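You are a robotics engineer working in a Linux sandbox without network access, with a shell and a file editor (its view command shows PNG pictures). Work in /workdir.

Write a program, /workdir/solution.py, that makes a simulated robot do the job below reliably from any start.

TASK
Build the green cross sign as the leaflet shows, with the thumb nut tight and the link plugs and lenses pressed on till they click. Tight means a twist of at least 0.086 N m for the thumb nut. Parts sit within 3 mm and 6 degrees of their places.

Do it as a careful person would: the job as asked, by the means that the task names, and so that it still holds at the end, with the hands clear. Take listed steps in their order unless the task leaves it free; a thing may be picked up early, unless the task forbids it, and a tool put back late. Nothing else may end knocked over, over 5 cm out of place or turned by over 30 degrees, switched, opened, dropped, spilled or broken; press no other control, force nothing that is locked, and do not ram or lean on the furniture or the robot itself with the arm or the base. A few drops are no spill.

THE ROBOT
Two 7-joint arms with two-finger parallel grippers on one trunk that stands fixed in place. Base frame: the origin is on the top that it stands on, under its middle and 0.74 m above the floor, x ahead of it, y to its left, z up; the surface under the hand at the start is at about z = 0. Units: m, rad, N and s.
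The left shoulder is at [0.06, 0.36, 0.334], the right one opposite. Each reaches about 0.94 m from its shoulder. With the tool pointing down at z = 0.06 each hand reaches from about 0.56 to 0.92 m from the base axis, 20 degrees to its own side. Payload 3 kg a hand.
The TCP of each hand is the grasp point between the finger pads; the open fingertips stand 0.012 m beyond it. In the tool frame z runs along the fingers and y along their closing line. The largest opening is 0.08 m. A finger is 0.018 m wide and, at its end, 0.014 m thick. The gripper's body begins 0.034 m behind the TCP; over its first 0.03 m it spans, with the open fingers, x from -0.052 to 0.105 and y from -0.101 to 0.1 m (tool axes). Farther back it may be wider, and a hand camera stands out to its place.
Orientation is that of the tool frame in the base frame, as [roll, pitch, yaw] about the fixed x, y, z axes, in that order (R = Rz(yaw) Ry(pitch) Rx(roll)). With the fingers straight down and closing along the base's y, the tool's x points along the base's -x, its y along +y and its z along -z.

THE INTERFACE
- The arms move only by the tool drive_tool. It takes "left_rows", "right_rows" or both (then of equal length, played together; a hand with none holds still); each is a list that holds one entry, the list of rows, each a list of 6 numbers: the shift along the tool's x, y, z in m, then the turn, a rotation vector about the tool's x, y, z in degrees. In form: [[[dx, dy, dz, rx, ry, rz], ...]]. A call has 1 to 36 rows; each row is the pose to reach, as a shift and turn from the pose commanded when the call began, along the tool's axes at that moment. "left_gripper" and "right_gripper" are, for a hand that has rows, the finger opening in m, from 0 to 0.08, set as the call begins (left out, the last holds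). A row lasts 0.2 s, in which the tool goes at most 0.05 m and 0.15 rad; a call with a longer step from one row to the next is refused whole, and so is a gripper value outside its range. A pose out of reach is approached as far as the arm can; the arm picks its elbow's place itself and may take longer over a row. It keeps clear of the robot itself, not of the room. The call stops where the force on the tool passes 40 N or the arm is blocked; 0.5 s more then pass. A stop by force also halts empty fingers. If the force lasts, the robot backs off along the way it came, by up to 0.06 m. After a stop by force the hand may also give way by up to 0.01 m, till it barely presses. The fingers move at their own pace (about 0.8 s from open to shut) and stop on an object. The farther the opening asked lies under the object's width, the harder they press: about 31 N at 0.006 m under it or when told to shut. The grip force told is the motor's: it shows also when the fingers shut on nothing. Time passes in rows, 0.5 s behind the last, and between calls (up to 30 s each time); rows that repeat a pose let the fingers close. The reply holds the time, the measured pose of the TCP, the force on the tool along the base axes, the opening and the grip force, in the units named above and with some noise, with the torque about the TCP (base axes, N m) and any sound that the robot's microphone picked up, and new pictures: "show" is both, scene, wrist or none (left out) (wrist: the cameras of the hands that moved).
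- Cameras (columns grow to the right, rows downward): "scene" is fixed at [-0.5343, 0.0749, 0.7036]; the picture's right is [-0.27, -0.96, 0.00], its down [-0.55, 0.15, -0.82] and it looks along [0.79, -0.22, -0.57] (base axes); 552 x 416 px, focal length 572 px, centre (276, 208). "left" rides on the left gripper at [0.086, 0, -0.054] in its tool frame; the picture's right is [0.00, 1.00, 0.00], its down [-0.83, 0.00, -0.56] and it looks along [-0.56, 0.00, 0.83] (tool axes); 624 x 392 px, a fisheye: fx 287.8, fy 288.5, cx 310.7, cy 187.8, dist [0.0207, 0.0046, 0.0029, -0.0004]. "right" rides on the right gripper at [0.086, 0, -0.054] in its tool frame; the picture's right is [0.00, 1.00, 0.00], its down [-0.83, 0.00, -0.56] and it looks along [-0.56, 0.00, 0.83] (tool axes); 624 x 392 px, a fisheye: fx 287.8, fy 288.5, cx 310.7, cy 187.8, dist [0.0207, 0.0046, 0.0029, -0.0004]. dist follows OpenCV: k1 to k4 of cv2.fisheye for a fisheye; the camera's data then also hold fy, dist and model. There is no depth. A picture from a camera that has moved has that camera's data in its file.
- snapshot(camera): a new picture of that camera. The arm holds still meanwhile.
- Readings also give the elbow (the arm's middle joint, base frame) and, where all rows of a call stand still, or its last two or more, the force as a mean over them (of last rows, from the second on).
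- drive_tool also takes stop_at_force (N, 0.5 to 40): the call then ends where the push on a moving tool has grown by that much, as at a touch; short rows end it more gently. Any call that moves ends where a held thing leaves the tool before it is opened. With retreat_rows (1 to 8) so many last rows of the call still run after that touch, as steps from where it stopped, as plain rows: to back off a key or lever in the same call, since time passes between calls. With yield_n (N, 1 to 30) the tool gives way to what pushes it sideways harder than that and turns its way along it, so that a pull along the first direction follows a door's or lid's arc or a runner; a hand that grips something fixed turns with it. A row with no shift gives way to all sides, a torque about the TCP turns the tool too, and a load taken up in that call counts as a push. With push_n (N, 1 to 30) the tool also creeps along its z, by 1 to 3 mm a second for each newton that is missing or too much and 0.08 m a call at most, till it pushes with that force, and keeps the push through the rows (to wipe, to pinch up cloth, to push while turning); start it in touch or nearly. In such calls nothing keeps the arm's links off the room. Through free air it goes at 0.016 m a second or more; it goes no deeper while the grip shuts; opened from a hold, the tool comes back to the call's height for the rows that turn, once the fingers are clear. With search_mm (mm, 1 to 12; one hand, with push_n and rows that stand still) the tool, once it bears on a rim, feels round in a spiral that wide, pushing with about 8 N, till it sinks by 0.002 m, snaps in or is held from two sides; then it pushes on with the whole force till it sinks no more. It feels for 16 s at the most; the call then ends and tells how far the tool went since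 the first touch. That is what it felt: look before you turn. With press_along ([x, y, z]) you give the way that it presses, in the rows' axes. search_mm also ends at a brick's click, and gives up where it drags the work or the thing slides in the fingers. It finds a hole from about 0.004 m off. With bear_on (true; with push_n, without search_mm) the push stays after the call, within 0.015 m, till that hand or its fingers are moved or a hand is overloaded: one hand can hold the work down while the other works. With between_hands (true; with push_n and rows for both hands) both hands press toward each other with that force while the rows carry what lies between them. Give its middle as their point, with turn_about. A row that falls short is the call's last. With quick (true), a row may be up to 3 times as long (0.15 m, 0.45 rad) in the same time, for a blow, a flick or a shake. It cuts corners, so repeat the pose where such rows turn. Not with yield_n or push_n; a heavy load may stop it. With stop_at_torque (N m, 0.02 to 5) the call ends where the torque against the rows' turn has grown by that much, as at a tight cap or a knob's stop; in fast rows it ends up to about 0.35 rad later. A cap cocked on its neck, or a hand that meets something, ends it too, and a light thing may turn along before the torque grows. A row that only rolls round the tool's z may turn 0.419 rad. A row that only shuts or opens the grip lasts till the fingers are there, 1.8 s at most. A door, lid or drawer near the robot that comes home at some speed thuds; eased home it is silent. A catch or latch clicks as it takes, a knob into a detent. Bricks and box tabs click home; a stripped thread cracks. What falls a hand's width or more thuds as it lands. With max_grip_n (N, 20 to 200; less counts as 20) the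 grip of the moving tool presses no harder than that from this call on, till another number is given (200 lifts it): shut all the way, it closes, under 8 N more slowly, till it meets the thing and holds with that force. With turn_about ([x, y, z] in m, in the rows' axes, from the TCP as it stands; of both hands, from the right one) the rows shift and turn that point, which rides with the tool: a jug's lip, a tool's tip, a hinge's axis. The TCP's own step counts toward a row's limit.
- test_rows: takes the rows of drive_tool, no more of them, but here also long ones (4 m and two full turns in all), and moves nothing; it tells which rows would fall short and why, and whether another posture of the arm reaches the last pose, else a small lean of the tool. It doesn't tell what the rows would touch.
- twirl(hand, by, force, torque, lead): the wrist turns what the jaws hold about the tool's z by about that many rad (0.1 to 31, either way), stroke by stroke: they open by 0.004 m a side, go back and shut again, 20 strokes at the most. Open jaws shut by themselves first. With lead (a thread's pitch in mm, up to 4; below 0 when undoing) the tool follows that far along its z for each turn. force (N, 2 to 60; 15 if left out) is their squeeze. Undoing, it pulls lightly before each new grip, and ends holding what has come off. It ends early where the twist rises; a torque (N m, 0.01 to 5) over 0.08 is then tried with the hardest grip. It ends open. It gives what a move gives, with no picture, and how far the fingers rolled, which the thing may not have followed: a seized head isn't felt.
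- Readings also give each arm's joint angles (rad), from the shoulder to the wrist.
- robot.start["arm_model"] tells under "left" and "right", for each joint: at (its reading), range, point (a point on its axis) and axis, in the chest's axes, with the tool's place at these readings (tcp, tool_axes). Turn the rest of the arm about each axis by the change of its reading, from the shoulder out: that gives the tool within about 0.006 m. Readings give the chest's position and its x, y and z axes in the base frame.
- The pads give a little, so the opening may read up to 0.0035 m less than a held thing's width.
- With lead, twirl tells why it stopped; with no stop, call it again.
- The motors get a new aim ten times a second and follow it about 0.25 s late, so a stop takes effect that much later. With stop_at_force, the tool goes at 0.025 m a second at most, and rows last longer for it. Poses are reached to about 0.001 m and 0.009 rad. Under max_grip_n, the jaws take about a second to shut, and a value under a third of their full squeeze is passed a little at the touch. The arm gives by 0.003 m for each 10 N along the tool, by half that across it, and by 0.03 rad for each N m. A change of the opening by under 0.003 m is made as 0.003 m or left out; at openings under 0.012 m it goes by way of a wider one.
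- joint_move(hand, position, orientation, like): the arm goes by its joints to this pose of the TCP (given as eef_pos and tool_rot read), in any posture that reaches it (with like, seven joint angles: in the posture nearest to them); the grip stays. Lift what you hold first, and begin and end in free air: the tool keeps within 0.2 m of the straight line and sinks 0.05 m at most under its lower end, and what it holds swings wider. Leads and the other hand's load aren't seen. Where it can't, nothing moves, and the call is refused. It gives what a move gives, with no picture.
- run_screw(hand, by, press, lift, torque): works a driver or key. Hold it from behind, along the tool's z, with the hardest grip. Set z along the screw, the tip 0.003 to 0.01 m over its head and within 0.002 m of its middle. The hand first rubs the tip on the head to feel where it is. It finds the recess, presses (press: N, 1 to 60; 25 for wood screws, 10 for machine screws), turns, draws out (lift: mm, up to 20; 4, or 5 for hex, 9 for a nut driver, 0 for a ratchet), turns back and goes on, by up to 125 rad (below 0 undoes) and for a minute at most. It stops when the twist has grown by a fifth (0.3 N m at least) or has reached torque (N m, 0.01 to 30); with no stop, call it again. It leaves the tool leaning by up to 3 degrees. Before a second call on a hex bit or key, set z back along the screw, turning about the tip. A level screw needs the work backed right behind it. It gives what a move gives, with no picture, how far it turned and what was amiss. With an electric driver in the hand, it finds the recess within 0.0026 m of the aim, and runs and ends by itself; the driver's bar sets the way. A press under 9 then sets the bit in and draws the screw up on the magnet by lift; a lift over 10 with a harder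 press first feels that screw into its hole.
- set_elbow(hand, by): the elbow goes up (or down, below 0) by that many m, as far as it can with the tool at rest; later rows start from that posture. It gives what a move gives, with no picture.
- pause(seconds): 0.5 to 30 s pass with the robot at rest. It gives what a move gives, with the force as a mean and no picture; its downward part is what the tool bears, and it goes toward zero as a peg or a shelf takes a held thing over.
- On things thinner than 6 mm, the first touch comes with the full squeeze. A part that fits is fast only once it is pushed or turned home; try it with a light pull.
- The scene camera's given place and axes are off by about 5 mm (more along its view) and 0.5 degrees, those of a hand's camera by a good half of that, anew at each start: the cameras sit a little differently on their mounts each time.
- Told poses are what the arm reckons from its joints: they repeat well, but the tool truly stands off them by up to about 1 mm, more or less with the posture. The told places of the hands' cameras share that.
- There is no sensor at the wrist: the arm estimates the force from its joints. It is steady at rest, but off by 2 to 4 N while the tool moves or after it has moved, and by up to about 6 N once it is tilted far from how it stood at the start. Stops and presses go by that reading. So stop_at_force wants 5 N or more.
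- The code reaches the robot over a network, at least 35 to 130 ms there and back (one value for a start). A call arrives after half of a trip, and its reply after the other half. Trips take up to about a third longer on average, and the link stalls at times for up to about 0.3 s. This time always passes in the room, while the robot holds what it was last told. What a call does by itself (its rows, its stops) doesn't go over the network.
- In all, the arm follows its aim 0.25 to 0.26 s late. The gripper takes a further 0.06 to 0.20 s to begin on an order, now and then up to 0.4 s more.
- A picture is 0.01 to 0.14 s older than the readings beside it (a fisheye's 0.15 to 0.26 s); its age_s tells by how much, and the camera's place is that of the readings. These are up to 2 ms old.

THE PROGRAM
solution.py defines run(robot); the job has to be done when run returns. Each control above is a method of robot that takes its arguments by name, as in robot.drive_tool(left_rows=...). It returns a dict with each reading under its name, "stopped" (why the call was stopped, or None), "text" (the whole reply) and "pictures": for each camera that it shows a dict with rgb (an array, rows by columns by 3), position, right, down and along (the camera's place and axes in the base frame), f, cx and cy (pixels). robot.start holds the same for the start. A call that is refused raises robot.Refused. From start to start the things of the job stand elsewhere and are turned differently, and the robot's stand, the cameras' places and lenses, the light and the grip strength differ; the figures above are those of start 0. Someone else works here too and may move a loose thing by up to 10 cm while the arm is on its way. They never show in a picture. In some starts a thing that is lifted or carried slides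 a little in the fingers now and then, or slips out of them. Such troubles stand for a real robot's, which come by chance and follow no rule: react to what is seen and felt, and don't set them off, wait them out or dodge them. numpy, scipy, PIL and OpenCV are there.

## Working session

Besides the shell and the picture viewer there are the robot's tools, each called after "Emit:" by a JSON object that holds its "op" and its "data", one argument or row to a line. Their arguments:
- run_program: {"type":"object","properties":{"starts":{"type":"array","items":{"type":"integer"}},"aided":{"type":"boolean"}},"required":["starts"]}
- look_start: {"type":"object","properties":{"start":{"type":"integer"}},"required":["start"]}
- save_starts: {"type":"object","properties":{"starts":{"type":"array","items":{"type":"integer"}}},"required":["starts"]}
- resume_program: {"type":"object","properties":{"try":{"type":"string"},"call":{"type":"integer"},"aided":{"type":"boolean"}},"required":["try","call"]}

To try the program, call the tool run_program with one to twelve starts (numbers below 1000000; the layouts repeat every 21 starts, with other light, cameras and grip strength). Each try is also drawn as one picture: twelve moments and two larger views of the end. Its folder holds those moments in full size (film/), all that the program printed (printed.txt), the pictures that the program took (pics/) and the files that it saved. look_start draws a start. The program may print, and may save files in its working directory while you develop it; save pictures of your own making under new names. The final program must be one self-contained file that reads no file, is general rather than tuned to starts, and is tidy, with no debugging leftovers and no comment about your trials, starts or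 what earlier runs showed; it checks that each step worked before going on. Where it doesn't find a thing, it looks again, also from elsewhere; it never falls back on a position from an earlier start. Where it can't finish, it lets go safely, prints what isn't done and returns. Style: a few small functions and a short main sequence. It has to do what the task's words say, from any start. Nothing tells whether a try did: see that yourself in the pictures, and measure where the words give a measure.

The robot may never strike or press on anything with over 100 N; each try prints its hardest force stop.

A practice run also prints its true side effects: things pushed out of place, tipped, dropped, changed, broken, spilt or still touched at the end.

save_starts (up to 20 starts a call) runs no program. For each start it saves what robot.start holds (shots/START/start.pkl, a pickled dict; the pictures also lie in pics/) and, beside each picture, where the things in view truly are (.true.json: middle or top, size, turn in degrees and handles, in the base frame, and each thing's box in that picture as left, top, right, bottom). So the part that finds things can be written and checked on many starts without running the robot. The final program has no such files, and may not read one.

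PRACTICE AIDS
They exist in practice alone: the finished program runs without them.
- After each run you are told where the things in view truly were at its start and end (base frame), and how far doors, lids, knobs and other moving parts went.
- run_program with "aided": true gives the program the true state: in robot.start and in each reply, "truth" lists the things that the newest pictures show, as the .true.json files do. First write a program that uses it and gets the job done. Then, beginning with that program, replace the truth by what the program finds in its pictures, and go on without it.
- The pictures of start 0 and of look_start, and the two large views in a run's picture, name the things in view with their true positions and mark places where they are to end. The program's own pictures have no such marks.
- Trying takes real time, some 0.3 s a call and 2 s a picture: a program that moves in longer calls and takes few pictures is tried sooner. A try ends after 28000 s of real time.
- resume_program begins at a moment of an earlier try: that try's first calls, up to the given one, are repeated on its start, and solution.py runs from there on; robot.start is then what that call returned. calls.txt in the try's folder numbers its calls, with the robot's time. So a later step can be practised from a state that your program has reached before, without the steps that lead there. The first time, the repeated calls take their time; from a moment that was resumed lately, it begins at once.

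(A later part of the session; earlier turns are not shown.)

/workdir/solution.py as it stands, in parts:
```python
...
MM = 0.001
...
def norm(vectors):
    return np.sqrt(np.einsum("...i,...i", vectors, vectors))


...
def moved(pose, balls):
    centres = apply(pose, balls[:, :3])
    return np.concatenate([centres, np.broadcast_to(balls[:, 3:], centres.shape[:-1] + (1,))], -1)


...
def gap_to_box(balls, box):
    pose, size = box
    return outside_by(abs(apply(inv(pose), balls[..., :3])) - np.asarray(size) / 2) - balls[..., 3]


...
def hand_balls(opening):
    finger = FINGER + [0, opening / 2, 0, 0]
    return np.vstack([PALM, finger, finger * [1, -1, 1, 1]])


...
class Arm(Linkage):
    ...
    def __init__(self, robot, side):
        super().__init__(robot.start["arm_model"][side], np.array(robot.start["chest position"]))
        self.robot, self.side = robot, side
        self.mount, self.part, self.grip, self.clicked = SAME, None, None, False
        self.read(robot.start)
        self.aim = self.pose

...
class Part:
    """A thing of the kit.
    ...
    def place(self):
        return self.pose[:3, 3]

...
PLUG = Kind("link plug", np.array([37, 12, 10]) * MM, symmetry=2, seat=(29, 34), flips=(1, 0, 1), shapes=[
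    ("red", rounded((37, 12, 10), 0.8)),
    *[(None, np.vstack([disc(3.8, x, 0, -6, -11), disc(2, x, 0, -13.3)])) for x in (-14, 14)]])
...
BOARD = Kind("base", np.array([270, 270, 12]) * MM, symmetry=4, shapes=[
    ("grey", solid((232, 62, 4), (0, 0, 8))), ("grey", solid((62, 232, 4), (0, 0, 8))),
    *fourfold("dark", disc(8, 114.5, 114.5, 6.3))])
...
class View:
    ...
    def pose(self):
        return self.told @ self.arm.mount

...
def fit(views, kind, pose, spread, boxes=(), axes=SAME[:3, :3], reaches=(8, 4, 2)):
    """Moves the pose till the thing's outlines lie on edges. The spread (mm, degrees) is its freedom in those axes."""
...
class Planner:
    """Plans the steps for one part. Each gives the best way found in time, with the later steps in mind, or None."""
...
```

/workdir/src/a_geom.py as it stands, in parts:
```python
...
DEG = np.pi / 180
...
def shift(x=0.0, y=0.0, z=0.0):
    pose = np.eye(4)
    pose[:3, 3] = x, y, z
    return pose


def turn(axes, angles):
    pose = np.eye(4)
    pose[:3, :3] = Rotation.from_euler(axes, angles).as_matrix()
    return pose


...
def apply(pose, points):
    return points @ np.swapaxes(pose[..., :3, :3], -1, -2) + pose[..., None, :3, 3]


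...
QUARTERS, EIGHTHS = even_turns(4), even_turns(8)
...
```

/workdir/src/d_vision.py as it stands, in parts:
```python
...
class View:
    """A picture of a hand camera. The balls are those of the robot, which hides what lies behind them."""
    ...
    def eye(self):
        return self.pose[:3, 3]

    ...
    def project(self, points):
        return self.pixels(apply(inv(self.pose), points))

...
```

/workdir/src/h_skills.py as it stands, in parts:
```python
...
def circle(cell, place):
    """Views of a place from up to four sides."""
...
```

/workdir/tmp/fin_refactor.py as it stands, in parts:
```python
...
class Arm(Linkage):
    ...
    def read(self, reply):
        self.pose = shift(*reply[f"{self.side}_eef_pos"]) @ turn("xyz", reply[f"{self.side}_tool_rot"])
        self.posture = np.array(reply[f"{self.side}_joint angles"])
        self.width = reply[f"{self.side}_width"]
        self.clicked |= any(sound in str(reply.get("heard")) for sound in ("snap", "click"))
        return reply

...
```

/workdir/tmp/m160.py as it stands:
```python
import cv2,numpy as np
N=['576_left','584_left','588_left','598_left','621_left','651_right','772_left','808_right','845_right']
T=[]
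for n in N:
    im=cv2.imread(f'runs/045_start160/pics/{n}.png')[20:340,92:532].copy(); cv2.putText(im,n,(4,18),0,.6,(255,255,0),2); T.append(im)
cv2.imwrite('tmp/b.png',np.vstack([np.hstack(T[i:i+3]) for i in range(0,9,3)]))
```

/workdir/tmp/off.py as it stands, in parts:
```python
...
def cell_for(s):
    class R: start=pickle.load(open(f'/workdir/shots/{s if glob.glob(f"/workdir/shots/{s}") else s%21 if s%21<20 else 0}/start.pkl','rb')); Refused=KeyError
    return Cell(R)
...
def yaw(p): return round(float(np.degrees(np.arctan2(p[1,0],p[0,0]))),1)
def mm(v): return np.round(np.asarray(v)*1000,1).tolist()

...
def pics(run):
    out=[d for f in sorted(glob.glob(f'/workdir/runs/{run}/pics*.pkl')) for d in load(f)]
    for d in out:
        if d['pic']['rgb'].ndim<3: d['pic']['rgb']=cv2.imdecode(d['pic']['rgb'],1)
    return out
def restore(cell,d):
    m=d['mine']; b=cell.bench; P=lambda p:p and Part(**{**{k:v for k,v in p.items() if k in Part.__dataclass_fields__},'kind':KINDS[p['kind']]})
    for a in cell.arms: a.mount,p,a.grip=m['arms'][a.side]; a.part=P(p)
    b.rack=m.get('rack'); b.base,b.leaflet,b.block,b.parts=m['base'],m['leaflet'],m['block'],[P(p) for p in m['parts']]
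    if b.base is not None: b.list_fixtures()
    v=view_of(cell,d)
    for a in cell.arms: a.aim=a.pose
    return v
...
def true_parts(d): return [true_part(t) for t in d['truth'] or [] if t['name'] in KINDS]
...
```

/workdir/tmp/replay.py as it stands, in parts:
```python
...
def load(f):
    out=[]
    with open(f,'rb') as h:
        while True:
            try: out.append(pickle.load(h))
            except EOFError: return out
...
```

View /workdir/tmp/b.png

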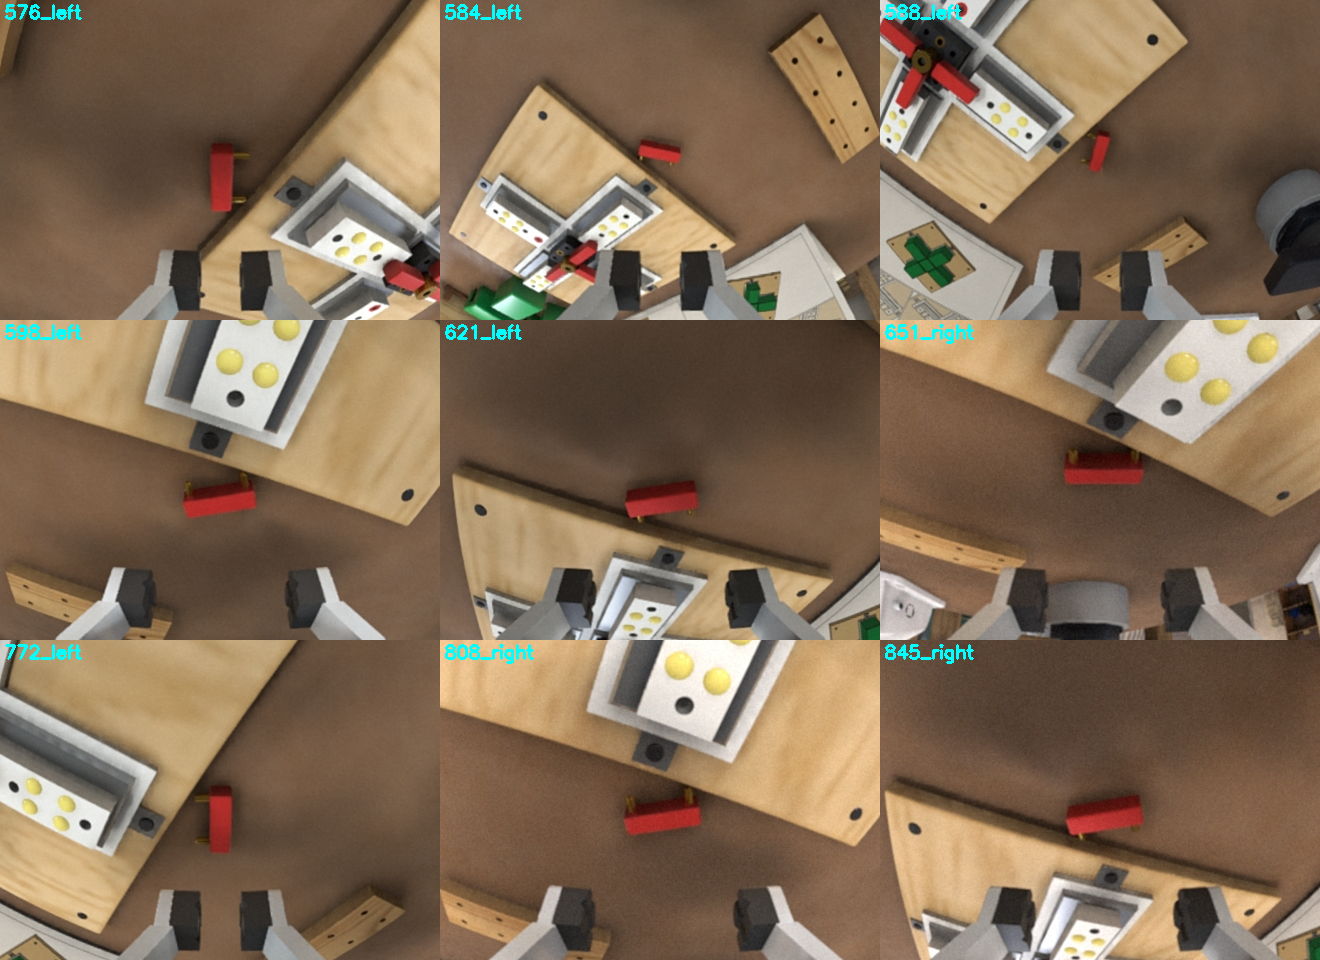

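```bash
cd /workdir && sed -n 145,174p solution.py; sed -n 325,345p solution.py; sed -n 538,573p solution.py; sed -n 833,924p solution.py; sed -n 1275,1392p solution.py; sed -n 1477,1520p solution.py; sed -n 1854,1918p solution.py
```

```text
SAME, DOWN = np.eye(4), turn("y", np.pi)
QUARTERS, EIGHTHS = even_turns(4), even_turns(8)
CUBE_TURNS = [to_pose(np.r_[0, 0, 0, vector]).round() for vector in Rotation.create_group("O").as_rotvec()]


# ---------------------------------------------------------------- the robot

MAST = np.vstack([rod((0, 0, 0.015), (0, 0, 0.03), 0.05),
                  rod((-0.15, -0.05, 0.72), (-0.15, 0.05, 0.72), 0.07),
                  *[rod((-0.006, y, 0.1), (-0.138, y, 0.7), 0.026) for y in (-0.012, 0.012)],
                  *[rod((-0.08, y, 0.098), (0.058, y, 0.098), 0.018) for y in (-0.015, 0.015)]])
PALM = np.vstack([rod((0, -0.072, -0.069), (0, 0.072, -0.069), 0.033),
                  *[rod((x, -0.087, -0.048), (x, 0.087, -0.048), 0.015) for x in (-0.006, 0.006)],
                  rod((0, -0.065, -0.125), (0, 0.065, -0.125), 0.026),
                  rod((-0.033, 0, -0.07), (-0.033, 0, -0.06), 0.024),
                  rod((0.04, 0, -0.085), (0.093, 0, -0.069), 0.021)])
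FINGER = np.vstack([*[rod((-0.006, y, z), (0.006, y, z), 0.0035)
                      for y, z in product((0.0035, 0.011), (0.0085, 0.003, -0.003))],
                    *[rod((-0.005, y, z), (0.005, y, z), 0.0065)
                      for y, z in ((0.009, -0.009), (0.015, -0.016), (0.021, -0.023), (0.021, -0.031))],
                    list(product((-0.008, 0.008), (0.001, 0.013), (0.011, 0.003), [0.001]))])
TURN_WEIGHT = 0.3


def hand_balls(opening):
    finger = FINGER + [0, opening / 2, 0, 0]
    return np.vstack([PALM, finger, finger * [1, -1, 1, 1]])


        self.set_fingers(opening)

    def move(self, pose, stride=0.02):
        """Goes straight to the pose."""
        for _ in range(2):
            if self.drive(line(self.aim, pose, stride))["stopped"] or near(self.pose, pose, 3 * MM, 2 * DEG):
                break
        if not self.is_at(pose):
            raise Setback(f"the {self.side} hand did not get to {pose[:3, 3].round(2)}")

    def ease_to(self, pose, stride, force=7):
        """Goes gently toward the pose till it pushes with that force, and tells how far it stays short."""
        poses = line(self.aim, pose, stride)
        for first in range(0, len(poses), 36):
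            if self.drive(poses[first:first + 36], stop_at_force=force)["stopped"]:
                break
        return norm(self.pose[:3, 3] - pose[:3, 3])

    def press_down(self, force):
        self.ease_to(shift(z=-0.028) @ self.aim, 0.8 * MM, force)

DRIVER = Kind("driver block", np.array([40, 40, 12]) * MM, symmetry=4, seat=(0, 22), flips=(1, 1, 2), shapes=[
    ("black", solid((40, 40, 12))), *fourfold("brass", disc(8.4, 14.5, 0, 6)), *driver_face(-6), *driver_face(6)])
NUT = Kind("thumb nut", np.array([16, 16, 14]) * MM, symmetry=72, seat=(0, 35), flips=(1, 1, 2), shapes=[
    ("brass", disc(16, 0, 0, -7, 7)), *[("dark", disc(6.4, 0, 0, z)) for z in (-7, 7)]])
MODULE = Kind("light module", np.array([70, 26, 12]) * MM, symmetry=1, seat=(70.5, 22), flips=(2, 1, 2), shapes=[
    (None, solid((70, 26, 12))), *[(None, solid((70, 26, 0), (0, 0, z))) for z in (-6, 6)],
    ("red", disc(10.4, -28, 0, 6.3)), *[("dark", disc(5.6, x, 0, z)) for x in (-11, 27) for z in (-6, 6)],
    *[("yellow", disc(9, x, y, 6.3)) for x in (-0.5, 16.3) for y in (-6.2, 6.2)]])
PLUG = Kind("link plug", np.array([37, 12, 10]) * MM, symmetry=2, seat=(29, 34), flips=(1, 0, 1), shapes=[
    ("red", rounded((37, 12, 10), 0.8)),
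    *[(None, np.vstack([disc(3.8, x, 0, -6, -11), disc(2, x, 0, -13.3)])) for x in (-14, 14)]])
SQUARE_LENS = Kind("square lens", np.array([54, 54, 42]) * MM, symmetry=4, seat=(0, 32), flips=(1, 1, 2), shapes=[
    *lens_body(54), *fourfold("gap", solid((0, 18, 31), (-27, 0, -5.5)))])
LONG_LENS = Kind("long lens", np.array([84, 54, 42]) * MM, symmetry=1, seat=(70.5, 32), flips=(1, 2, 2), shapes=[
    *lens_body(84), ("gap", solid((0, 18, 31), (-42, 0, -5.5)))])
BOARD = Kind("base", np.array([270, 270, 12]) * MM, symmetry=4, shapes=[
    ("grey", solid((232, 62, 4), (0, 0, 8))), ("grey", solid((62, 232, 4), (0, 0, 8))),
    *fourfold("dark", disc(8, 114.5, 114.5, 6.3))])
PLUG_BLOCK = Kind("plug block", np.array([52, 144, 12]) * MM, symmetry=2, shapes=[
    ("wood", solid((52, 144, 12))), *[("dark", disc(5.6, x, y, 6)) for x in (-14, 14) for y in (-54, -18, 18, 54)]])
LEAFLET = Kind("leaflet", np.array([420, 4, 297]) * MM, symmetry=1, shapes=[
    ("white", solid((420, 0, 297), (0, -2, 0)))])
RACK = Kind("rack of another kit", np.array([234, 58, 84]) * MM, symmetry=2, shapes=[
    ("light", solid((226, 7, 0), (0, y, 42))) for y in (-22, 22)])

KIT = {DRIVER: 1, NUT: 1, MODULE: 4, PLUG: 4, SQUARE_LENS: 1, LONG_LENS: 4}
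CLICKING = PLUG, SQUARE_LENS, LONG_LENS
NUT_PITCH, NUT_TWIST = 1 * MM, 0.13
ON_ITS_STAND = shift(z=5 * MM) @ turn("x", -30 * DEG) @ shift(0, 2 * MM, 148.5 * MM)


# ---------------------------------------------------------------- seeing

Edges = namedtuple("Edges", "points outward offsets share")
Agreement = namedtuple("Agreement", "match votes share")

class Bench:
    """All that is known of the things on the table: the parts of the kit, and the fixtures that stand round them."""

    def __init__(self):
        self.base = self.leaflet = self.block = self.rack = None
        self.fixtures, self.parts = [UNSURVEYED], []

    def boxes(self, but=None):
        return self.fixtures + [box for part in self.parts if part is not but for box in part.boxes]

    def loose(self, kind):
        return [part for part in self.parts if part.kind is kind and not part.fitted]

    def wanted(self, kind):
        """How many parts of this kind are still to be fitted."""
        return KIT[kind] - sum(part.kind is kind and part.fitted for part in self.parts)

    def lacks(self, kind):
        return len(self.loose(kind)) < self.wanted(kind)

    def free_seats(self, newcomer):
        kind = newcomer.kind
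        radius, height = np.array(kind.seat) * MM
        seats = [self.base @ quarter @ shift(radius, 0, height) for quarter in QUARTERS[:KIT[kind]]]
        taken = [part.place for part in self.parts if part.fitted and part.kind is kind]
        taken += [point for part in self.loose(kind) if part is not newcomer for point in apply(part.pose, kind.body)]
        return [seat for seat in seats if all(gap_to_box(as_balls(taken), (seat, kind.size)) > 0)]

    def gaps(self, balls, but=None):
        """How far each ball is from the table and from all that stands on it."""
        flat = balls.reshape(-1, 4)
        low, high = (flat[:, :3] - flat[:, 3:]).min(0), (flat[:, :3] + flat[:, 3:]).max(0)
        close = [(pose, size) for pose, size in self.boxes(but)
                 if norm(pose[:3, 3].clip(low, high) - pose[:3, 3]) < 0.8 * max(size) + 0.03]
        gaps = [flat[:, 2] - flat[:, 3]] + [gap_to_box(flat, box) for box in close]
        return np.min(gaps, 0).reshape(balls.shape[:-1])

    def floor(self, points):
        """The height of what a part lies on at these points."""
        decks = [(self.base, BOARD.size)]
        decks += [(self.base @ quarter @ shift(z=11 * MM), (0.218, 0.047, 8 * MM)) for quarter in QUARTERS[:2]]
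        if self.block is not None:
            decks.append((self.block, PLUG_BLOCK.size))
        heights = 0
        for pose, size in decks:
            over = (abs(apply(inv(pose), points)[..., :2]) < np.array(size[:2]) / 2).all(-1)
            heights = np.maximum(heights, over * (pose[2, 3] + size[2] / 2))
        return heights.reshape(points.shape[:-1])

    def settled(self, kind, pose):
        """The pose in which a part comes to rest that is let go like this."""
        return shift(*pose[:2, 3], self.floor(pose[:3, 3])) @ kind.resting(squared(centred(pose), (0, 0, 1)))

    def find_fixtures(self, views):
        """Finds the fixtures, and tells whether the base and the leaflet are among them."""
        if self.base is None:
            cross = [(0, 0, 0.232, 0.062), (0, 0, 0.062, 0.232)]
            grey = ground_map(views, "grey", TABLE, [0.016])
            feet = footprints(TABLE, grey, cross, (0, 0, 0.27, 0.27), np.arange(0, 90, 3), 0.35)
            self.base = find_fixture(views, BOARD, None, BOARD.resting(SAME), feet)
        anything = ground_map(views, "any", TABLE, [0.01])
        facing_the_robot = np.arange(-150, -9, 3)
        feet = footprints(TABLE, anything, [(0, 0.04, 0.42, 0.08)], (0, 0.0325, 0.46, 0.095), facing_the_robot, 0.4)
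        self.leaflet = find_fixture(views, LEAFLET, self.leaflet, ON_ITS_STAND, feet)
        feet = footprints(TABLE, anything, [(0, 0, 0.052, 0.144)], (0, 0, 0.072, 0.164), np.arange(0, 180, 5), 0.3)
        self.block = find_fixture(views, PLUG_BLOCK, None, PLUG_BLOCK.resting(SAME), feet)
        rims = [(0, y, 0.226, 0.009) for y in (-0.022, 0.022)]
        light = np.mean([ground_map([view], "light", TABLE, RACK.size[2:]) for view in views if view.eye[2] > 0.3], 0)
        feet = footprints(TABLE, light, rims, (0, 0, 0.25, 0.08), np.arange(-180, 0, 1.5), 0.04)
        self.rack = find_fixture(views, RACK, self.rack, RACK.resting(SAME), feet)
        if self.base is None or self.leaflet is None:
            return False
        self.fixtures = list(self.fixture_boxes())
        return True

    def fixture_boxes(self):
        """The board, the leaflet and its prop, the stud, the four arms of the base, the plug block and the rack."""
        yield self.base, BOARD.size
        yield self.leaflet, LEAFLET.size
        yield self.leaflet @ inv(ON_ITS_STAND) @ shift(0, 0.17, 0.13), (0.42, 0.05, 0.26)
        yield self.base @ shift(z=0.022), (0.006, 0.006, 0.032)
        for quarter in QUARTERS:
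            yield self.base @ quarter @ shift(0.065, 0, 0.004), (0.13, 0.062, 0.012)
            yield self.base @ quarter @ shift(0.055, 0, 0.009), (0.11, 0.047, 0.012)
            yield self.base @ quarter @ shift(0.0785, 0, 0.015), (0.043, 0.005, 0.018)
        if self.block is not None:
            yield self.block, PLUG_BLOCK.size
        if self.rack is not None:
            yield self.rack @ shift(0, 0.025), RACK.size + [0, 0.05, 0.004]
            yield self.rack @ shift(0, 0, -0.025), (0.172, 0.096, 0.032)
            yield self.rack @ shift(0, 0.1, -0.025), (0.34, 0.2, 0.032)

def pinched(kind, grip):
    """The grip once the fingers have pushed the part to their middle, and its width between them."""
    body = apply(grip, kind.body)
    between = body[(abs(body[:, 0]) < 0.0095) & (body[:, 2] < 0.013), 1]
    low, high = (between.min(), between.max()) if len(between) else (0, 0)
    return shift(y=-(low + high) / 2) @ grip, high - low


def manners(tilts, rolls=(0,), skews=(0,), ends=(0,), sweeps=(0,)):
    """Manners to grasp, the plainest first.

    The hand leans about its closing line (tilt) or across it (roll) or is skewed, all in degrees; it goes a share
    of the way to an end of the part; or it stands aside, so that one finger sweeps the part in. Where room is short,
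    the fingers open with less to spare, or stay higher above the ground.
    """
    roomy, narrow, shallow = (14, 1.5, 0), (5, 1.5, 1), (5, 5, 2.5)
    found = []
    for tilt, roll, skew, end, sweep in product(tilts, rolls, skews, ends, sweeps):
        for spare, above, risk in [narrow] if sweep else [roomy, narrow] if roll else [roomy, narrow, shallow]:
            cost = abs(tilt) / 20 + abs(roll) / 6 + abs(skew) / 8 + 0.6 * bool(end) + 3 * abs(sweep) + risk
            found.append(Manner(cost, tilt, roll, skew, end, sweep, spare * MM, above * MM))
    return sorted(found)


ENDS = 0, 0.4, -0.4, 1, -1
TO_FIT = manners((0, -20))
TO_TIP = manners((42, 50, 57, -26, -40), ends=ENDS)
TO_FREE = manners((0, 20, -20, -26, 32, 42, 50, 55), rolls=(0, 14, -14, 25, -25), skews=(0, 11, -11, 22, -22),
                  ends=ENDS, sweeps=(0, 0.5, -0.5, 1, -1))


def grasps(kind, pose, choice):
    """How a part can be taken from above in the manners of that choice: cost, tool pose and opening."""
    is_round = kind is NUT and abs(pose[2, 2]) > 0.8
    sides = [side for side in CUBE_TURNS if (pose @ side)[2, 2] > 0.57]
    sides = [sides[0] @ twin for twin in even_turns(24)] if is_round else sides
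    for (cost, tilt, roll, skew, end, sweep, spare, above), side in product(choice, sides):
        length, width, height = kind.size if is_round else abs(side[:3, :3].T) @ kind.size
        in_notch = kind is SQUARE_LENS and side[2, 2] < 0 and abs(end) < 1
        if width > 0.072 or in_notch or (roll and height < 0.02) or (skew and is_round):
            continue
        hand, along = turn("yxz", np.array([tilt, roll, skew]) * DEG) @ DOWN, end * max(length / 2 - 0.01, 5 * MM)
        tips = apply(hand, solid((18, width / MM, 0), (0, 0, 12)))[:, 2].reshape(2, 2).min(0)
        on_rim = kind is SQUARE_LENS or (kind is LONG_LENS and side[2, 1] != 0)
        depth = (8 if tilt > 50 and height < 0.02 else 11 if roll or on_rim else 18) * MM
        z = max(above - height / 2 - tips.min(), height / 2 - depth - tips.max())
        overhang = abs(along) + width / 2 * abs(np.sin(skew * DEG)) - length / 2
        if height / 2 - z - tips.max() > 4 * MM and overhang < 4 * MM:
            grip, width = pinched(kind, inv(side @ shift(along - 4 * MM * hand[0, 2], -4 * MM * hand[1, 2], z) @ hand))
            opening = min(width + spare, 0.08)
            aside = sweep * (0.08 - opening) / 2
            yield cost, pose @ inv(grip) @ shift(y=aside), opening + 2 * abs(aside)


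def remembered(method):
    """Makes a planner work out each question only once."""
    def recall(planner, *facts):
        key = method, *[(fact.round(4) + 0).tobytes() if isinstance(fact, np.ndarray) else fact for fact in facts]
        if key not in planner.answers:
            planner.answers[key] = method(planner, *facts)
        return planner.answers[key]
    return recall


class Planner:
    """Plans the steps for one part. Each gives the best way found in time, with the later steps in mind, or None."""

    def __init__(self, cell, part, lenience):
        self.cell, self.bench, self.part, self.kind = cell, cell.bench, part, part.kind
        self.lenience, self.answers, self.deadline = lenience, {}, thread_time() + PLANNING_SECONDS

    def width(self, grip):
        return pinched(self.kind, grip)[1]

    def hand_gaps(self, poses, hand, place):
        """The gaps round the hand in these poses while the part lies at that place, or None if they are too small."""
        swept, own = moved(np.array(poses), hand), [] if self.kind is NUT else Part(self.kind, place).boxes
        needed = np.where(np.arange(len(hand)) < len(PALM), 3 * MM, 0.7 * MM) - self.lenience
        gaps = gap_to_balls(swept, self.cell.trunk)
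        if self.cell.gap_to_drums(swept).min() < 0 or (gaps < needed).any():
            return None
        gaps = np.min([gaps, self.bench.gaps(swept, self.part), *[gap_to_box(swept, box) for box in own]], 0)
        return None if (gaps < needed).any() else gaps

    @remembered
    def approach(self, tool, opening, place):
        """The hand's path to a tool pose at which the part lies at that place, or none, and how tight it is."""
        hand = hand_balls(opening)
        if tool[2, 2] > -0.9:
            lift, back = min(0.006, self.cell.gap_to_drums(moved(tool, hand)).min()), 0.055
        else:
            lift, back = 0.015 + self.kind.height(place), 0.03
        raised = shift(z=lift) @ tool
        start = raised @ shift(z=-back)
        if self.hand_gaps([tool], hand, place) is None:
            return [], 0
        gaps = self.hand_gaps([start, *line(tool, raised, 0.01)], hand, place)
        closing = np.vstack([hand_balls(width) for width in np.linspace(opening, self.width(inv(tool) @ place), 3)])
        if gaps is None or self.bench.gaps(moved(tool, closing), self.part).min() <= -self.lenience:
            return [], 0
        by_palm = gaps[:, :len(PALM)].min()
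        by_fingers = self.bench.gaps(moved(shift(z=4 * MM) @ tool, hand[len(PALM):]), self.part).min()
        return [start, raised, tool], max(0, 2 - by_palm / 0.008, min(0, by_fingers / 0.002 - 2.5) ** 2)

    @remembered
    def reach(self, arm, tool, opening, place):
        """The way of this arm to such a tool pose, with the other arm at rest."""
        if thread_time() > self.deadline:
            return None
        cell, (path, tight) = self.cell, self.approach(tool, opening, place)
        if not path or cell.failures_at(arm, tool) > 1:
            return None
        posture, cost = cell.posture_for(arm, path[::2], hand_balls(opening), cell.rests[cell.other(arm)])
        cost += tight + 4 * cell.failures_at(arm, tool)
        return None if posture is None else Way(arm, path, posture, opening, cost, self.part, self.lenience)

    @remembered
    def fitting(self, arm, grip):
    def picking(self, place, choice, then, *aims):
        """The way to take the part from that place in one of these manners such that the next step is possible."""
        def options():
            for cost, tool, opening in grasps(self.kind, place, choice):
                for arm in self.cell.arms:
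                    if way := self.reach(arm, tool, opening, place):
                        yield followed_by(way, then(arm, pinched(self.kind, inv(tool) @ place)[0], *aims), cost)

        return cheapest(islice(options(), 80), 2 if choice is TO_FIT else 5)

    @remembered
    def taking(self, place):
        """The way to take the part from that place to fit it, or else to tip it over."""
        way, flips = self.picking(place, TO_FIT, self.finishing), self.kind.flips_left(place)
        return way if way or not flips else self.picking(place, TO_TIP, self.laying, flips - 1)

    def freeing(self, place):
        """The way to take the part from that place to where there is more room."""
        return self.picking(place, TO_FREE, self.laying, self.kind.flips_left(place))

    def dragging(self, place):
        """The way of the shut fingertips to the top of the part, and the freest pull from there."""
        body = as_balls(apply(place, self.kind.body))
        top = body[norm((body[:, :3] - place[:3, 3])[:, :2]) < 0.016, 2].max()
        tools = [shift(*place[:2, 3], top + 0.015) @ eighth @ DOWN for eighth in EIGHTHS]

        def crowding(pull):
            swept = moved(shift(z=2 * MM) @ line(SAME, pull, 0.01), body[::7])
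            return np.exp(-self.bench.gaps(swept, self.part) / MM).mean()

        pulls = sorted((shift(*0.035 * heading[:3, 0]) for heading in even_turns(16)), key=crowding)
        for pull, tool, arm in product(pulls, tools, self.cell.arms):
            if (way := self.reach(arm, tool, 0, place)) and self.reach(arm, pull @ tool, 0, pull @ place):
                return way, pull
        return None


# ---------------------------------------------------------------- looking about

OUTLOOKS = {"left": [(0.5, 0.2, -30), (0.33, 0.1, -60)],
            "right": [(0.66, -0.3, 0), (0.42, -0.52, -15), (0.28, -0.56, -130), (0.2, -0.06, 110), (0.42, -0.15, 35)]}
SWIVELS = 0, 30, -30


def candidates(bench, kind):
    """The most credible loose parts of this kind, no more than are wanted, the clearest and nearest first."""
    parts = sorted(bench.loose(kind), key=lambda part: -part.credit)[:bench.wanted(kind)]
    if not parts:
        raise Setback(f"no {kind.name} is in sight")
    return sorted(parts, key=lambda part: norm(part.place - bench.base[:3, 3]) - part.match)


def neighbours(bench, parts, distance):
    """The loose parts of other kinds that lie within this distance of one of these."""
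    kind = parts[0].kind
    balls = as_balls([part.place for part in parts], kind.size[0] / 2)
    return [other for other in bench.parts
            if not other.fitted and other.kind is not kind and gap_to_box(balls, other.box).min() < distance]


def fetch(cell, kind, attempt):
    """Picks up a part of this kind, first one that lies on the sign; failing that, makes room round one."""
    bench, lenience = cell.bench, min(attempt / 2, 2) * MM
    if bench.lacks(kind):
        search(cell, kind, attempt)
    parts = candidates(bench, kind)
    if attempt:
        bench.parts = [part for part in bench.parts if part in parts or part not in bench.loose(kind)]
    on_board = [part for part in parts if bench.floor(part.place) > 0]
    on_table = [part for part in parts if part not in on_board]
    plans = list(product((on_board, on_table), (Planner.taking, Planner.freeing)))
    if attempt % 3 == 2:
        plans.append((neighbours(bench, parts, 0.02 * min(attempt, 4)), Planner.freeing))
    for choice, step in plans:
        if way := cheapest((step(Planner(cell, part, lenience), part.pose) for part in choice), 3):
            return pick_up(cell, way)
    stuck = parts[attempt % len(parts)]
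    if attempt > 2 and (pull := Planner(cell, stuck, lenience).dragging(stuck.pose)):
        with suppress(Setback, cell.robot.Refused):
            drag(cell, *pull)
    bench.parts = [replace(part, seen_from=AFAR) for part in bench.parts if part is not stuck]
    del cell.failures[:2]
    raise Mishap(f"no {kind.name} can be grasped where it lies", kind, stuck.place)


def lay_aside(cell, arm):
    """Puts the held part where it can be taken anew, or as a last resort on what lies under it."""
    for lenience, flips in sorted(product(range(4), range(3)), key=lambda pair: pair[0] + 1.5 * pair[1]):
        if way := Planner(cell, arm.part, lenience * MM).laying(arm, arm.grip, flips):
            return put_down(cell, way)
    kind, start = arm.part.kind, arm.aim
    arm.ease_to(shift(z=-start[2, 3]) @ start, 2 * MM)
    arm.release(arm.width + 0.01)
    arm.move(start)
    raise Mishap(f"there is no good place for the {kind.name}", kind, start[:3, 3])


def carry_on(cell, arm, kind):
    """Takes the held part to its seat, or else to the other hand, or else to where it can be taken anew."""
    due = arm.part.kind is kind and arm.part.misfits < 2
    way = Planner(cell, arm.part, MM).finishing(arm, arm.grip) if due else None
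    if isinstance(way, Handover):
        hand_over(cell, way.giving, way.taking)
    elif way:
        insert(cell, way)
    else:
        lay_aside(cell, arm)
```

```bash
cd /workdir && cat tmp/off.py; cat src/dev.py; cat tmp/ed.py
```

```text
import sys,pickle,time,types,glob
sys.path.insert(0,'/workdir/tmp')
from cam import load,mont
for f in sorted(glob.glob('/workdir/src/[a-z]_*.py')): exec(compile(open(f).read(),f,'exec'))
def cell_for(s):
    class R: start=pickle.load(open(f'/workdir/shots/{s if glob.glob(f"/workdir/shots/{s}") else s%21 if s%21<20 else 0}/start.pkl','rb')); Refused=KeyError
    return Cell(R)
def view_of(cell,d):
    for a in cell.arms: a.read(d['state'])
    a=cell.left if d['cam']=='left' else cell.right
    v=View(a,d['pic'],cell.hiding_balls(a)); v.raw=d['pic']['rgb']; v.d=d; return v
def draw(view,things,k=2,im=None):
    im=cv2.resize(np.ascontiguousarray(view.raw[...,::-1]),None,fx=k,fy=k,interpolation=cv2.INTER_CUBIC) if im is None else im
    for kind,pose in things:
        P,n,o,_=edges(view,kind,pose,2)
        if len(P):
            for p,e in zip(view.project(P),o): cv2.circle(im,tuple(np.round(((p+.5)*k-.5)*16).astype(int).tolist()),14,(255,255,0) if abs(e)<1.2 else (255,0,255),-1,cv2.LINE_AA,4)
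    return im
def yaw(p): return round(float(np.degrees(np.arctan2(p[1,0],p[0,0]))),1)
def mm(v): return np.round(np.asarray(v)*1000,1).tolist()

KINDS={k.name:k for k in KIT}
def pics(run):
    out=[d for f in sorted(glob.glob(f'/workdir/runs/{run}/pics*.pkl')) for d in load(f)]
    for d in out:
        if d['pic']['rgb'].ndim<3: d['pic']['rgb']=cv2.imdecode(d['pic']['rgb'],1)
    return out
def restore(cell,d):
    m=d['mine']; b=cell.bench; P=lambda p:p and Part(**{**{k:v for k,v in p.items() if k in Part.__dataclass_fields__},'kind':KINDS[p['kind']]})
    for a in cell.arms: a.mount,p,a.grip=m['arms'][a.side]; a.part=P(p)
    b.rack=m.get('rack'); b.base,b.leaflet,b.block,b.parts=m['base'],m['leaflet'],m['block'],[P(p) for p in m['parts']]
    if b.base is not None: b.list_fixtures()
    v=view_of(cell,d)
    for a in cell.arms: a.aim=a.pose
    return v
def bgr(d): return np.ascontiguousarray(d['pic']['rgb'][...,::-1])
def st(x): return np.round(x/[MM,MM,MM,DEG,DEG,DEG],1).tolist()
def true_part(t):
    k=KINDS[t['name']]; P=shift(*t['centre'])@turn('z',t['yaw']*DEG)
    if k is PLUG: P=P@turn('x',t['tilt']*DEG)@shift(z=.0045)
    p=Part(k,P); p.tilt=t['tilt']; p.foot=t['foot_top_z'][0]; return p
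def true_parts(d): return [true_part(t) for t in d['truth'] or [] if t['name'] in KINDS]
def final(D):
    m=D[-1]['mine']
    for d in D:
        e=d['mine']
        for k in 'base','leaflet','block','rack': e[k]=m.get(k)
        e['arms']={s:(m['arms'][s][0],*v[1:]) for s,v in e['arms'].items()}
    return D
def short(k): return {'driver block':'dri','thumb nut':'nut','light module':'mod','link plug':'plug','square lens':'squ','long lens':'lon'}[k.name]

import itertools
quarter_turns=lambda n=4: even_turns(n)
resting=lambda k,w: k.resting(w)
flips_left=lambda k,p: k.flips_left(p)
SEATS={k:k.seat for k in KIT}; Reach=Way
def _lf(self): self.fixtures=list(self.fixture_boxes())
Bench.list_fixtures=_lf
def note(*a,**k): pass


import pickle, time, io, traceback
CELLS = []
_init = Cell.__init__
def _new(self, robot): _init(self, robot); CELLS.append(self)
Cell.__init__ = _new
def MINE():
    c = CELLS[-1]; b = c.bench; P = lambda p: p and {**vars(p), 'kind': p.kind.name}
    return dict(arms={a.side: (a.mount, P(a.part), a.grip) for a in c.arms}, base=b.base, leaflet=b.leaflet, block=b.block, rack=b.rack, parts=[P(p) for p in b.parts])
LOG = open('log.txt', 'w')
def log(*a):
    print(*[np.round(x, 4).tolist() if isinstance(x, (np.ndarray, float)) else x for x in a], file=LOG, flush=True)
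def REC(name, kw, r):
    with open('trace.pkl', 'ab') as out: pickle.dump((name, kw, {k: v for k, v in r.items() if k not in ('pictures', 'truth')}), out)
class Spy:
    def __init__(s, robot): s.r = robot; s.n = 0; s.t = time.process_time(); s.start = robot.start; s.Refused = robot.Refused; s.last = dict(robot.start); REC('start', {}, robot.start)
    def __getattr__(s, name):
        def f(**kw):
            s.n += 1; cpu = round(time.process_time() - s.t, 1)
            side = kw.get('hand') or kw.get('camera') or ('left' if 'left_rows' in kw else 'right')
            short = {k: (np.round(v[0][-1], 4).tolist() + [len(v[0])] if k.endswith('rows') else np.round(v, 3).tolist() if not isinstance(v, str) else v) for k, v in kw.items()}
            try: r = getattr(s.r, name)(**kw)
            except s.Refused as e:
                log('#', s.n, name, short, 'REFUSED', e); REC(name, kw, {'refused': str(e)}); raise
            REC(name, kw, r)
            s.last.update(r); s.t = time.process_time()
            extra = ' | '.join(l for l in r['text'].split('\n') if not l.startswith(('left_', 'right_', 'chest', 'clock', 'taken', 'left joints', 'right joints')))
            if 'clock' in r and side != 'scene': log('#', s.n, r['clock'], name, short, '->', r[side + '_eef_pos'], 'F', r[side + '_ft_force'], 'M', r[side + '_moment'], 'w', r[side + '_width'], r[side + '_grasp_force'], 'q', r[side + '_joint angles'], r['stopped'], extra, f'cpu{cpu}' * (cpu > 0))
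            else: log('#', s.n, name, short, extra)
            for c, p in r.get('pictures', {}).items():
                with open(f'pics{s.n // 150:02d}.pkl', 'ab') as out: pickle.dump(dict(n=s.n, cam=c, tag=[f.name for f in traceback.extract_stack()[-7:-2]], pic={**p, 'rgb': cv2.imencode('.png', p['rgb'])[1]}, truth=r.get('truth'), mine=MINE(), state={k: v for k, v in s.last.items() if k not in ('pictures', 'text', 'truth')}), out)
            return r
        return f
def note(*a, quiet=False):
    if quiet: return
    def f(x):
        if isinstance(x, np.ndarray) and x.shape == (6,): return np.round(x / [MM, MM, MM, DEG, DEG, DEG], 1).tolist()
        if isinstance(x, tuple): return [round(float(v), 2) for v in x]
        return x
    log('>>', *[f(x) for x in a])
_run = run
def run(robot):
    try: _run(Spy(robot))
    except Exception:
        log(traceback.format_exc()); raise
def ed(name,*pairs):
    p='/workdir/src/'+name; s=open(p).read()
    for a,b in zip(pairs[::2],pairs[1::2]):
        if isinstance(a,tuple):
            assert s.count(a[0])==1,(a[0],s.count(a[0])); i=s.index(a[0]); j=s.index(a[1],i+1) if a[1] else len(s); s=s[:i]+b+s[j:]
        else:
            assert s.count(a)==1,(a,s.count(a)); s=s.replace(a,b)
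    open(p,'w').write(s)
```

```bash
cd /workdir && cat > tmp/brd.py <<'E'
from off import *
import json
def over(R,n,base=shift(.3578,-.1727,.006)@turn('z',45*DEG)):
    f=f'runs/{R}/pics/{n}.json'; j=json.load(open(f)); im=cv2.imread(f.replace('json','png')); j['rgb']=im[...,::-1]
    v=View(types.SimpleNamespace(mount=np.eye(4)),j,np.array([[5,5,5,.01]]))
    im=im.copy()
    for q in QUARTERS:
        P=apply(base@q,np.array([[.135,y,.006] for y in np.linspace(-.135,.135,40)]+[[.1145,.1145,.006]]))
        for p in v.project(P): cv2.circle(im,tuple(np.round(p).astype(int).tolist()),1,(255,255,0),-1)
    cv2.putText(im,R[4:]+' '+n,(4,18),0,.6,(255,255,0),2)
    return im
T=[over('045_start160',n) for n in('576_left','588_left','598_left','621_left')]
import os
L=sorted(os.listdir('runs/044_start140/pics'))
T+=[over('044_start140',[l[:-4] for l in L if l.startswith(n) and l.endswith('png')][0]) for n in ('459','488')]
cv2.imwrite('tmp/b.png',np.vstack([np.hstack(T[i:i+2]) for i in range(0,6,2)]))
E
OMP_NUM_THREADS=1 python3 tmp/brd.py
```

```text
Traceback (most recent call last):
  File "/workdir/tmp/brd.py", line 15, in <module>
    T+=[over('044_start140',[l[:-4] for l in L if l.startswith(n) and l.endswith('png')][0]) for n in ('459','488')]
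                            ~~~~~~~~~~~~~~~~~~~~~~~~~~~~~~~~~~~~~~~~~~~~~~~~~~~~~~~~~~~~^^^
IndexError: list index out of range
```

View /workdir/tmp/b.png

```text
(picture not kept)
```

```bash
cd /workdir && python3 - <<'E'
s=open('tmp/brd.py').read()
s=s[:s.index('import os')]+"cv2.imwrite('tmp/c.png',np.vstack([np.hstack(T[i:i+2]) for i in range(0,4,2)]))\n"
open('tmp/brd.py','w').write(s)
E
OMP_NUM_THREADS=1 python3 tmp/brd.py
```

```text
(no output)
```

View /workdir/tmp/c.png

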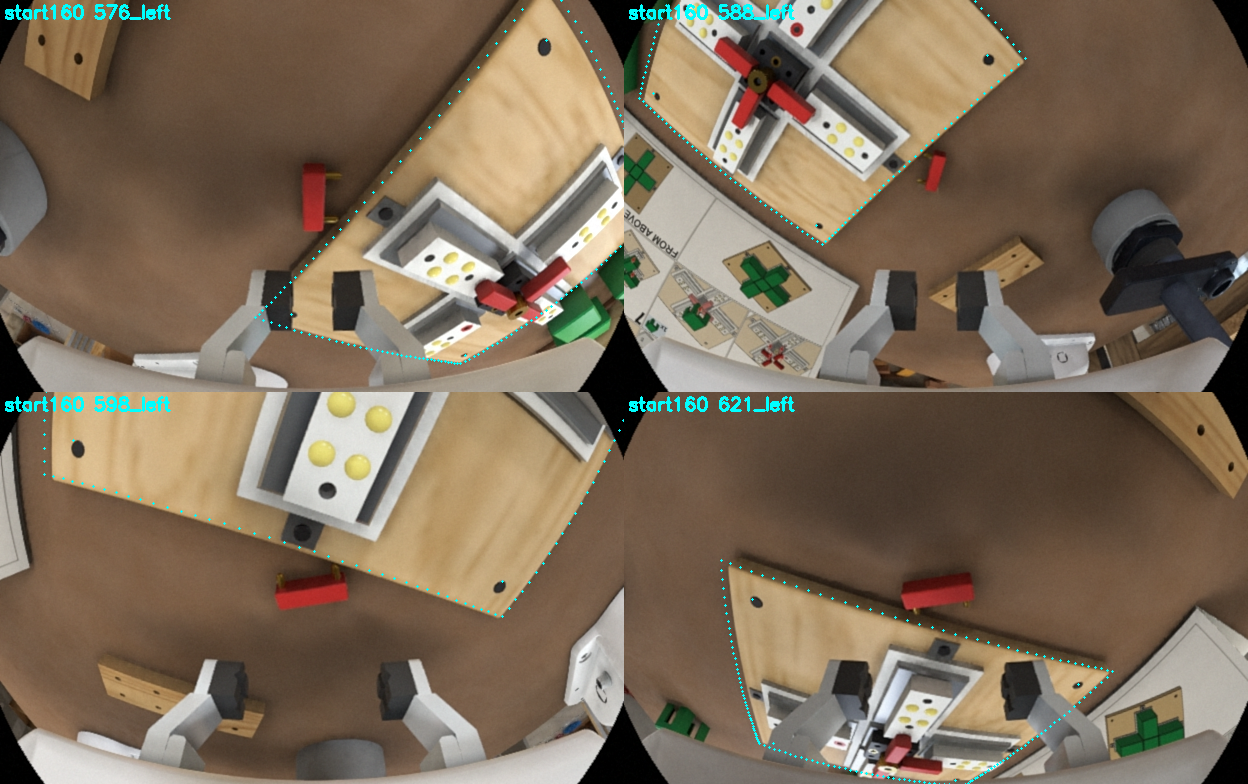

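```bash
cd /workdir && cat > tmp/d160.py <<'E'
from off import *
import json
D=pics('044_start139'); d=[d for d in D if sum(p['fitted'] and p['kind']=='link plug' for p in d['mine']['parts'])==3][0]
cell=cell_for(139); restore(cell,d); b=cell.bench
for a in cell.arms: a.part=None
print('base',mm(b.base[:3,3]),yaw(b.base))
b.parts=[p for p in b.parts if p.fitted or p.kind is not PLUG]
t=[t for t in true_parts(D[3])+true_parts(D[2])+true_parts(D[1])+true_parts(D[5])+true_parts(D[6]) if t.kind is PLUG and norm(t.place[:2]-[.239,-.074])<.02][0]
print('true',mm(t.place),yaw(t.pose),t.pose[:3,2].round(2))
def V(n):
    f=f'runs/045_start160/pics/{n}.json'; j=json.load(open(f)); j['rgb']=cv2.imread(f.replace('json','png'))[...,::-1]
    return View(types.SimpleNamespace(mount=np.eye(4)),j,np.array([[5,5,5,.01]])),j
P=shift(.235,-.073,.006)@turn('z',76*DEG)@turn('x',-90*DEG); print('pins toward',-P[:3,2].round(2))
for N in (['584_left','588_left','591_left','594_left'],['782_left','786_left','789_left','792_left']):
    Q=fit([V(n)[0] for n in N],PLUG,P,(1,1,0,0,0,1)); print('fit',mm(Q[:3,3]),yaw(Q))
for n in ['576_left','598_left','621_left','651_right','684_left','772_left','808_right','845_right']:
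    j=V(n)[1]; R=np.array([j['right'],j['down'],j['along']]).T@np.array([[0,1,0],[-.829,0,-.559],[-.559,0,.829]])
    print(n,'tcp',mm(np.array(j['position'])-R@[.086,0,-.054]),'y',R[:,1].round(2),'z',R[:,2].round(2))
part=Part(PLUG,P); b.parts.append(part)
for attempt in range(10):
    len_=min(attempt/2,2)*MM; t0=time.time()
    for step in Planner.taking,Planner.freeing:
        way=step(Planner(cell,part,len_),P)
        if way: break
    if not way: print(attempt,'none'); continue
    g=gap_to_box(moved(way.path[-1],hand_balls(way.opening)),(b.base,BOARD.size)).min()
    print(attempt,step.__name__,way.arm.side,mm(way.path[-1][:3,3]),way.path[-1][:3,1].round(2),way.path[-1][:3,2].round(2),'open',mm(way.opening),'cost',round(way.cost,1),'gap to board',mm(g),round(time.time()-t0))
    cell.failures.append((way.arm,way.path[-1]))
E
OMP_NUM_THREADS=1 python3 tmp/d160.py; sed -n 1100,1108p solution.py; sed -n 1243,1273p solution.py; sed -n 1671,1698p solution.py
```

```text
base [357.7, -172.0, 6.0] 45.0
true [234.6, -72.9, 6.0] -104.0 [-0.97  0.24  0.  ]
pins toward [ 0.97 -0.24 -0.  ]
        self.failures, self.dice = [], np.random.default_rng(0)

    def other(self, arm):
        return self.right if arm is self.left else self.left

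    def failures_at(self, arm, tool):
        return sum(other is arm and near(tool, failed, 0.012, 12 * DEG) for other, failed in self.failures)

    def gap_to_drums(self, balls):


@dataclass
class Way:
    """The way of an arm to a tool pose: by its joints to the first pose of the path, then along the path.

    The lenience is by how much it may fall short of the usual gaps.
    """
    arm: Arm
    path: list
    posture: np.ndarray
    opening: float
    cost: float
    part: Part = None
    lenience: float = 0.0


def cheapest(options, good_enough=1.0):
    """The cheapest of the options that exist. The search is the sooner content, the more of them it has seen."""
    best = None
    for count, option in enumerate(filter(None, options)):
        best = option if best is None or option.cost < best.cost else best
        if best.cost < good_enough + 0.5 * count:
            break
    return best


def followed_by(way, onward, extra):
    """The way with the cost of the next step added, or None if there is no next step."""
    return replace(way, cost=way.cost + onward.cost / 2 + extra) if onward else None

def retreat(way):
    """Takes the hand up and back to where its way began, without turning it."""
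    arm = way.arm
    if arm.part is None and arm.width < way.opening - 2 * MM:
        arm.set_fingers(way.opening)
    for raised in way.path[1:-1]:
        arm.move(shift(z=max(0, raised[2, 3] - arm.aim[2, 3])) @ arm.aim, 0.015)
    arm.move(shift(*(way.path[0] - arm.aim)[:3, 3]) @ arm.aim, 0.015)


@contextmanager
def visit(cell, way):
    """Brings the hand to the start of its way, and back there once the work is done or has failed."""
    arm, start = way.arm, way.path[0]
    try:
        if arm.part is None:
            arm.set_fingers(way.opening)
        cell.travel(arm, start, way.posture)
        try:
            yield
        finally:
            if not near(arm.aim, start, 5 * MM, 3 * DEG):
                retreat(way)
    except (Setback, cell.robot.Refused):
        cell.failures.append((arm, way.path[-1]))
        raise

/workdir/src/d_vision.py:168: RuntimeWarning: divide by zero encountered in power
  change = -np.linalg.solve(weighted @ slopes + np.diag(spread ** -2.0), weighted @ now + so_far / spread ** 2)
/workdir/src/d_vision.py:168: RuntimeWarning: invalid value encountered in divide
  change = -np.linalg.solve(weighted @ slopes + np.diag(spread ** -2.0), weighted @ now + so_far / spread ** 2)
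Traceback (most recent call last):
  File "/workdir/tmp/d160.py", line 15, in <module>
    Q=fit([V(n)[0] for n in N],PLUG,P,(1,1,0,0,0,1)); print('fit',mm(Q[:3,3]),yaw(Q))
  File "/workdir/src/d_vision.py", line 177, in fit
    found = {view: edges(view, kind, pose, reach, boxes) for view in views}
                   ~~~~~^^^^^^^^^^^^^^^^^^^^^^^^^^^^^^^^
  File "/workdir/src/d_vision.py", line 136, in edges
    points, outward = outline(view, apply(pose, corners))
                      ~~~~~~~^^^^^^^^^^^^^^^^^^^^^^^^^^^^
  File "/workdir/src/d_vision.py", line 106, in outline
    facing = Rotation.align_vectors([[0, 0, 1]], [rays.mean(0)])[0].apply(rays)
             ~~~~~~~~~~~~~~~~~~~~~~^^^^^^^^^^^^^^^^^^^^^^^^^^^^^
  File "scipy/spatial/transform/_rotation.pyx", line 3592, in scipy.spatial.transform._rotation.Rotation.align_vectors
  File "scipy/spatial/transform/_rotation.pyx", line 2692, in scipy.spatial.transform._rotation.Rotation.__mul__
  File "scipy/spatial/transform/_rotation.pyx", line 870, in scipy.spatial.transform._rotation.Rotation.__init__
ValueError: Found zero norm quaternions in `quat`.
```

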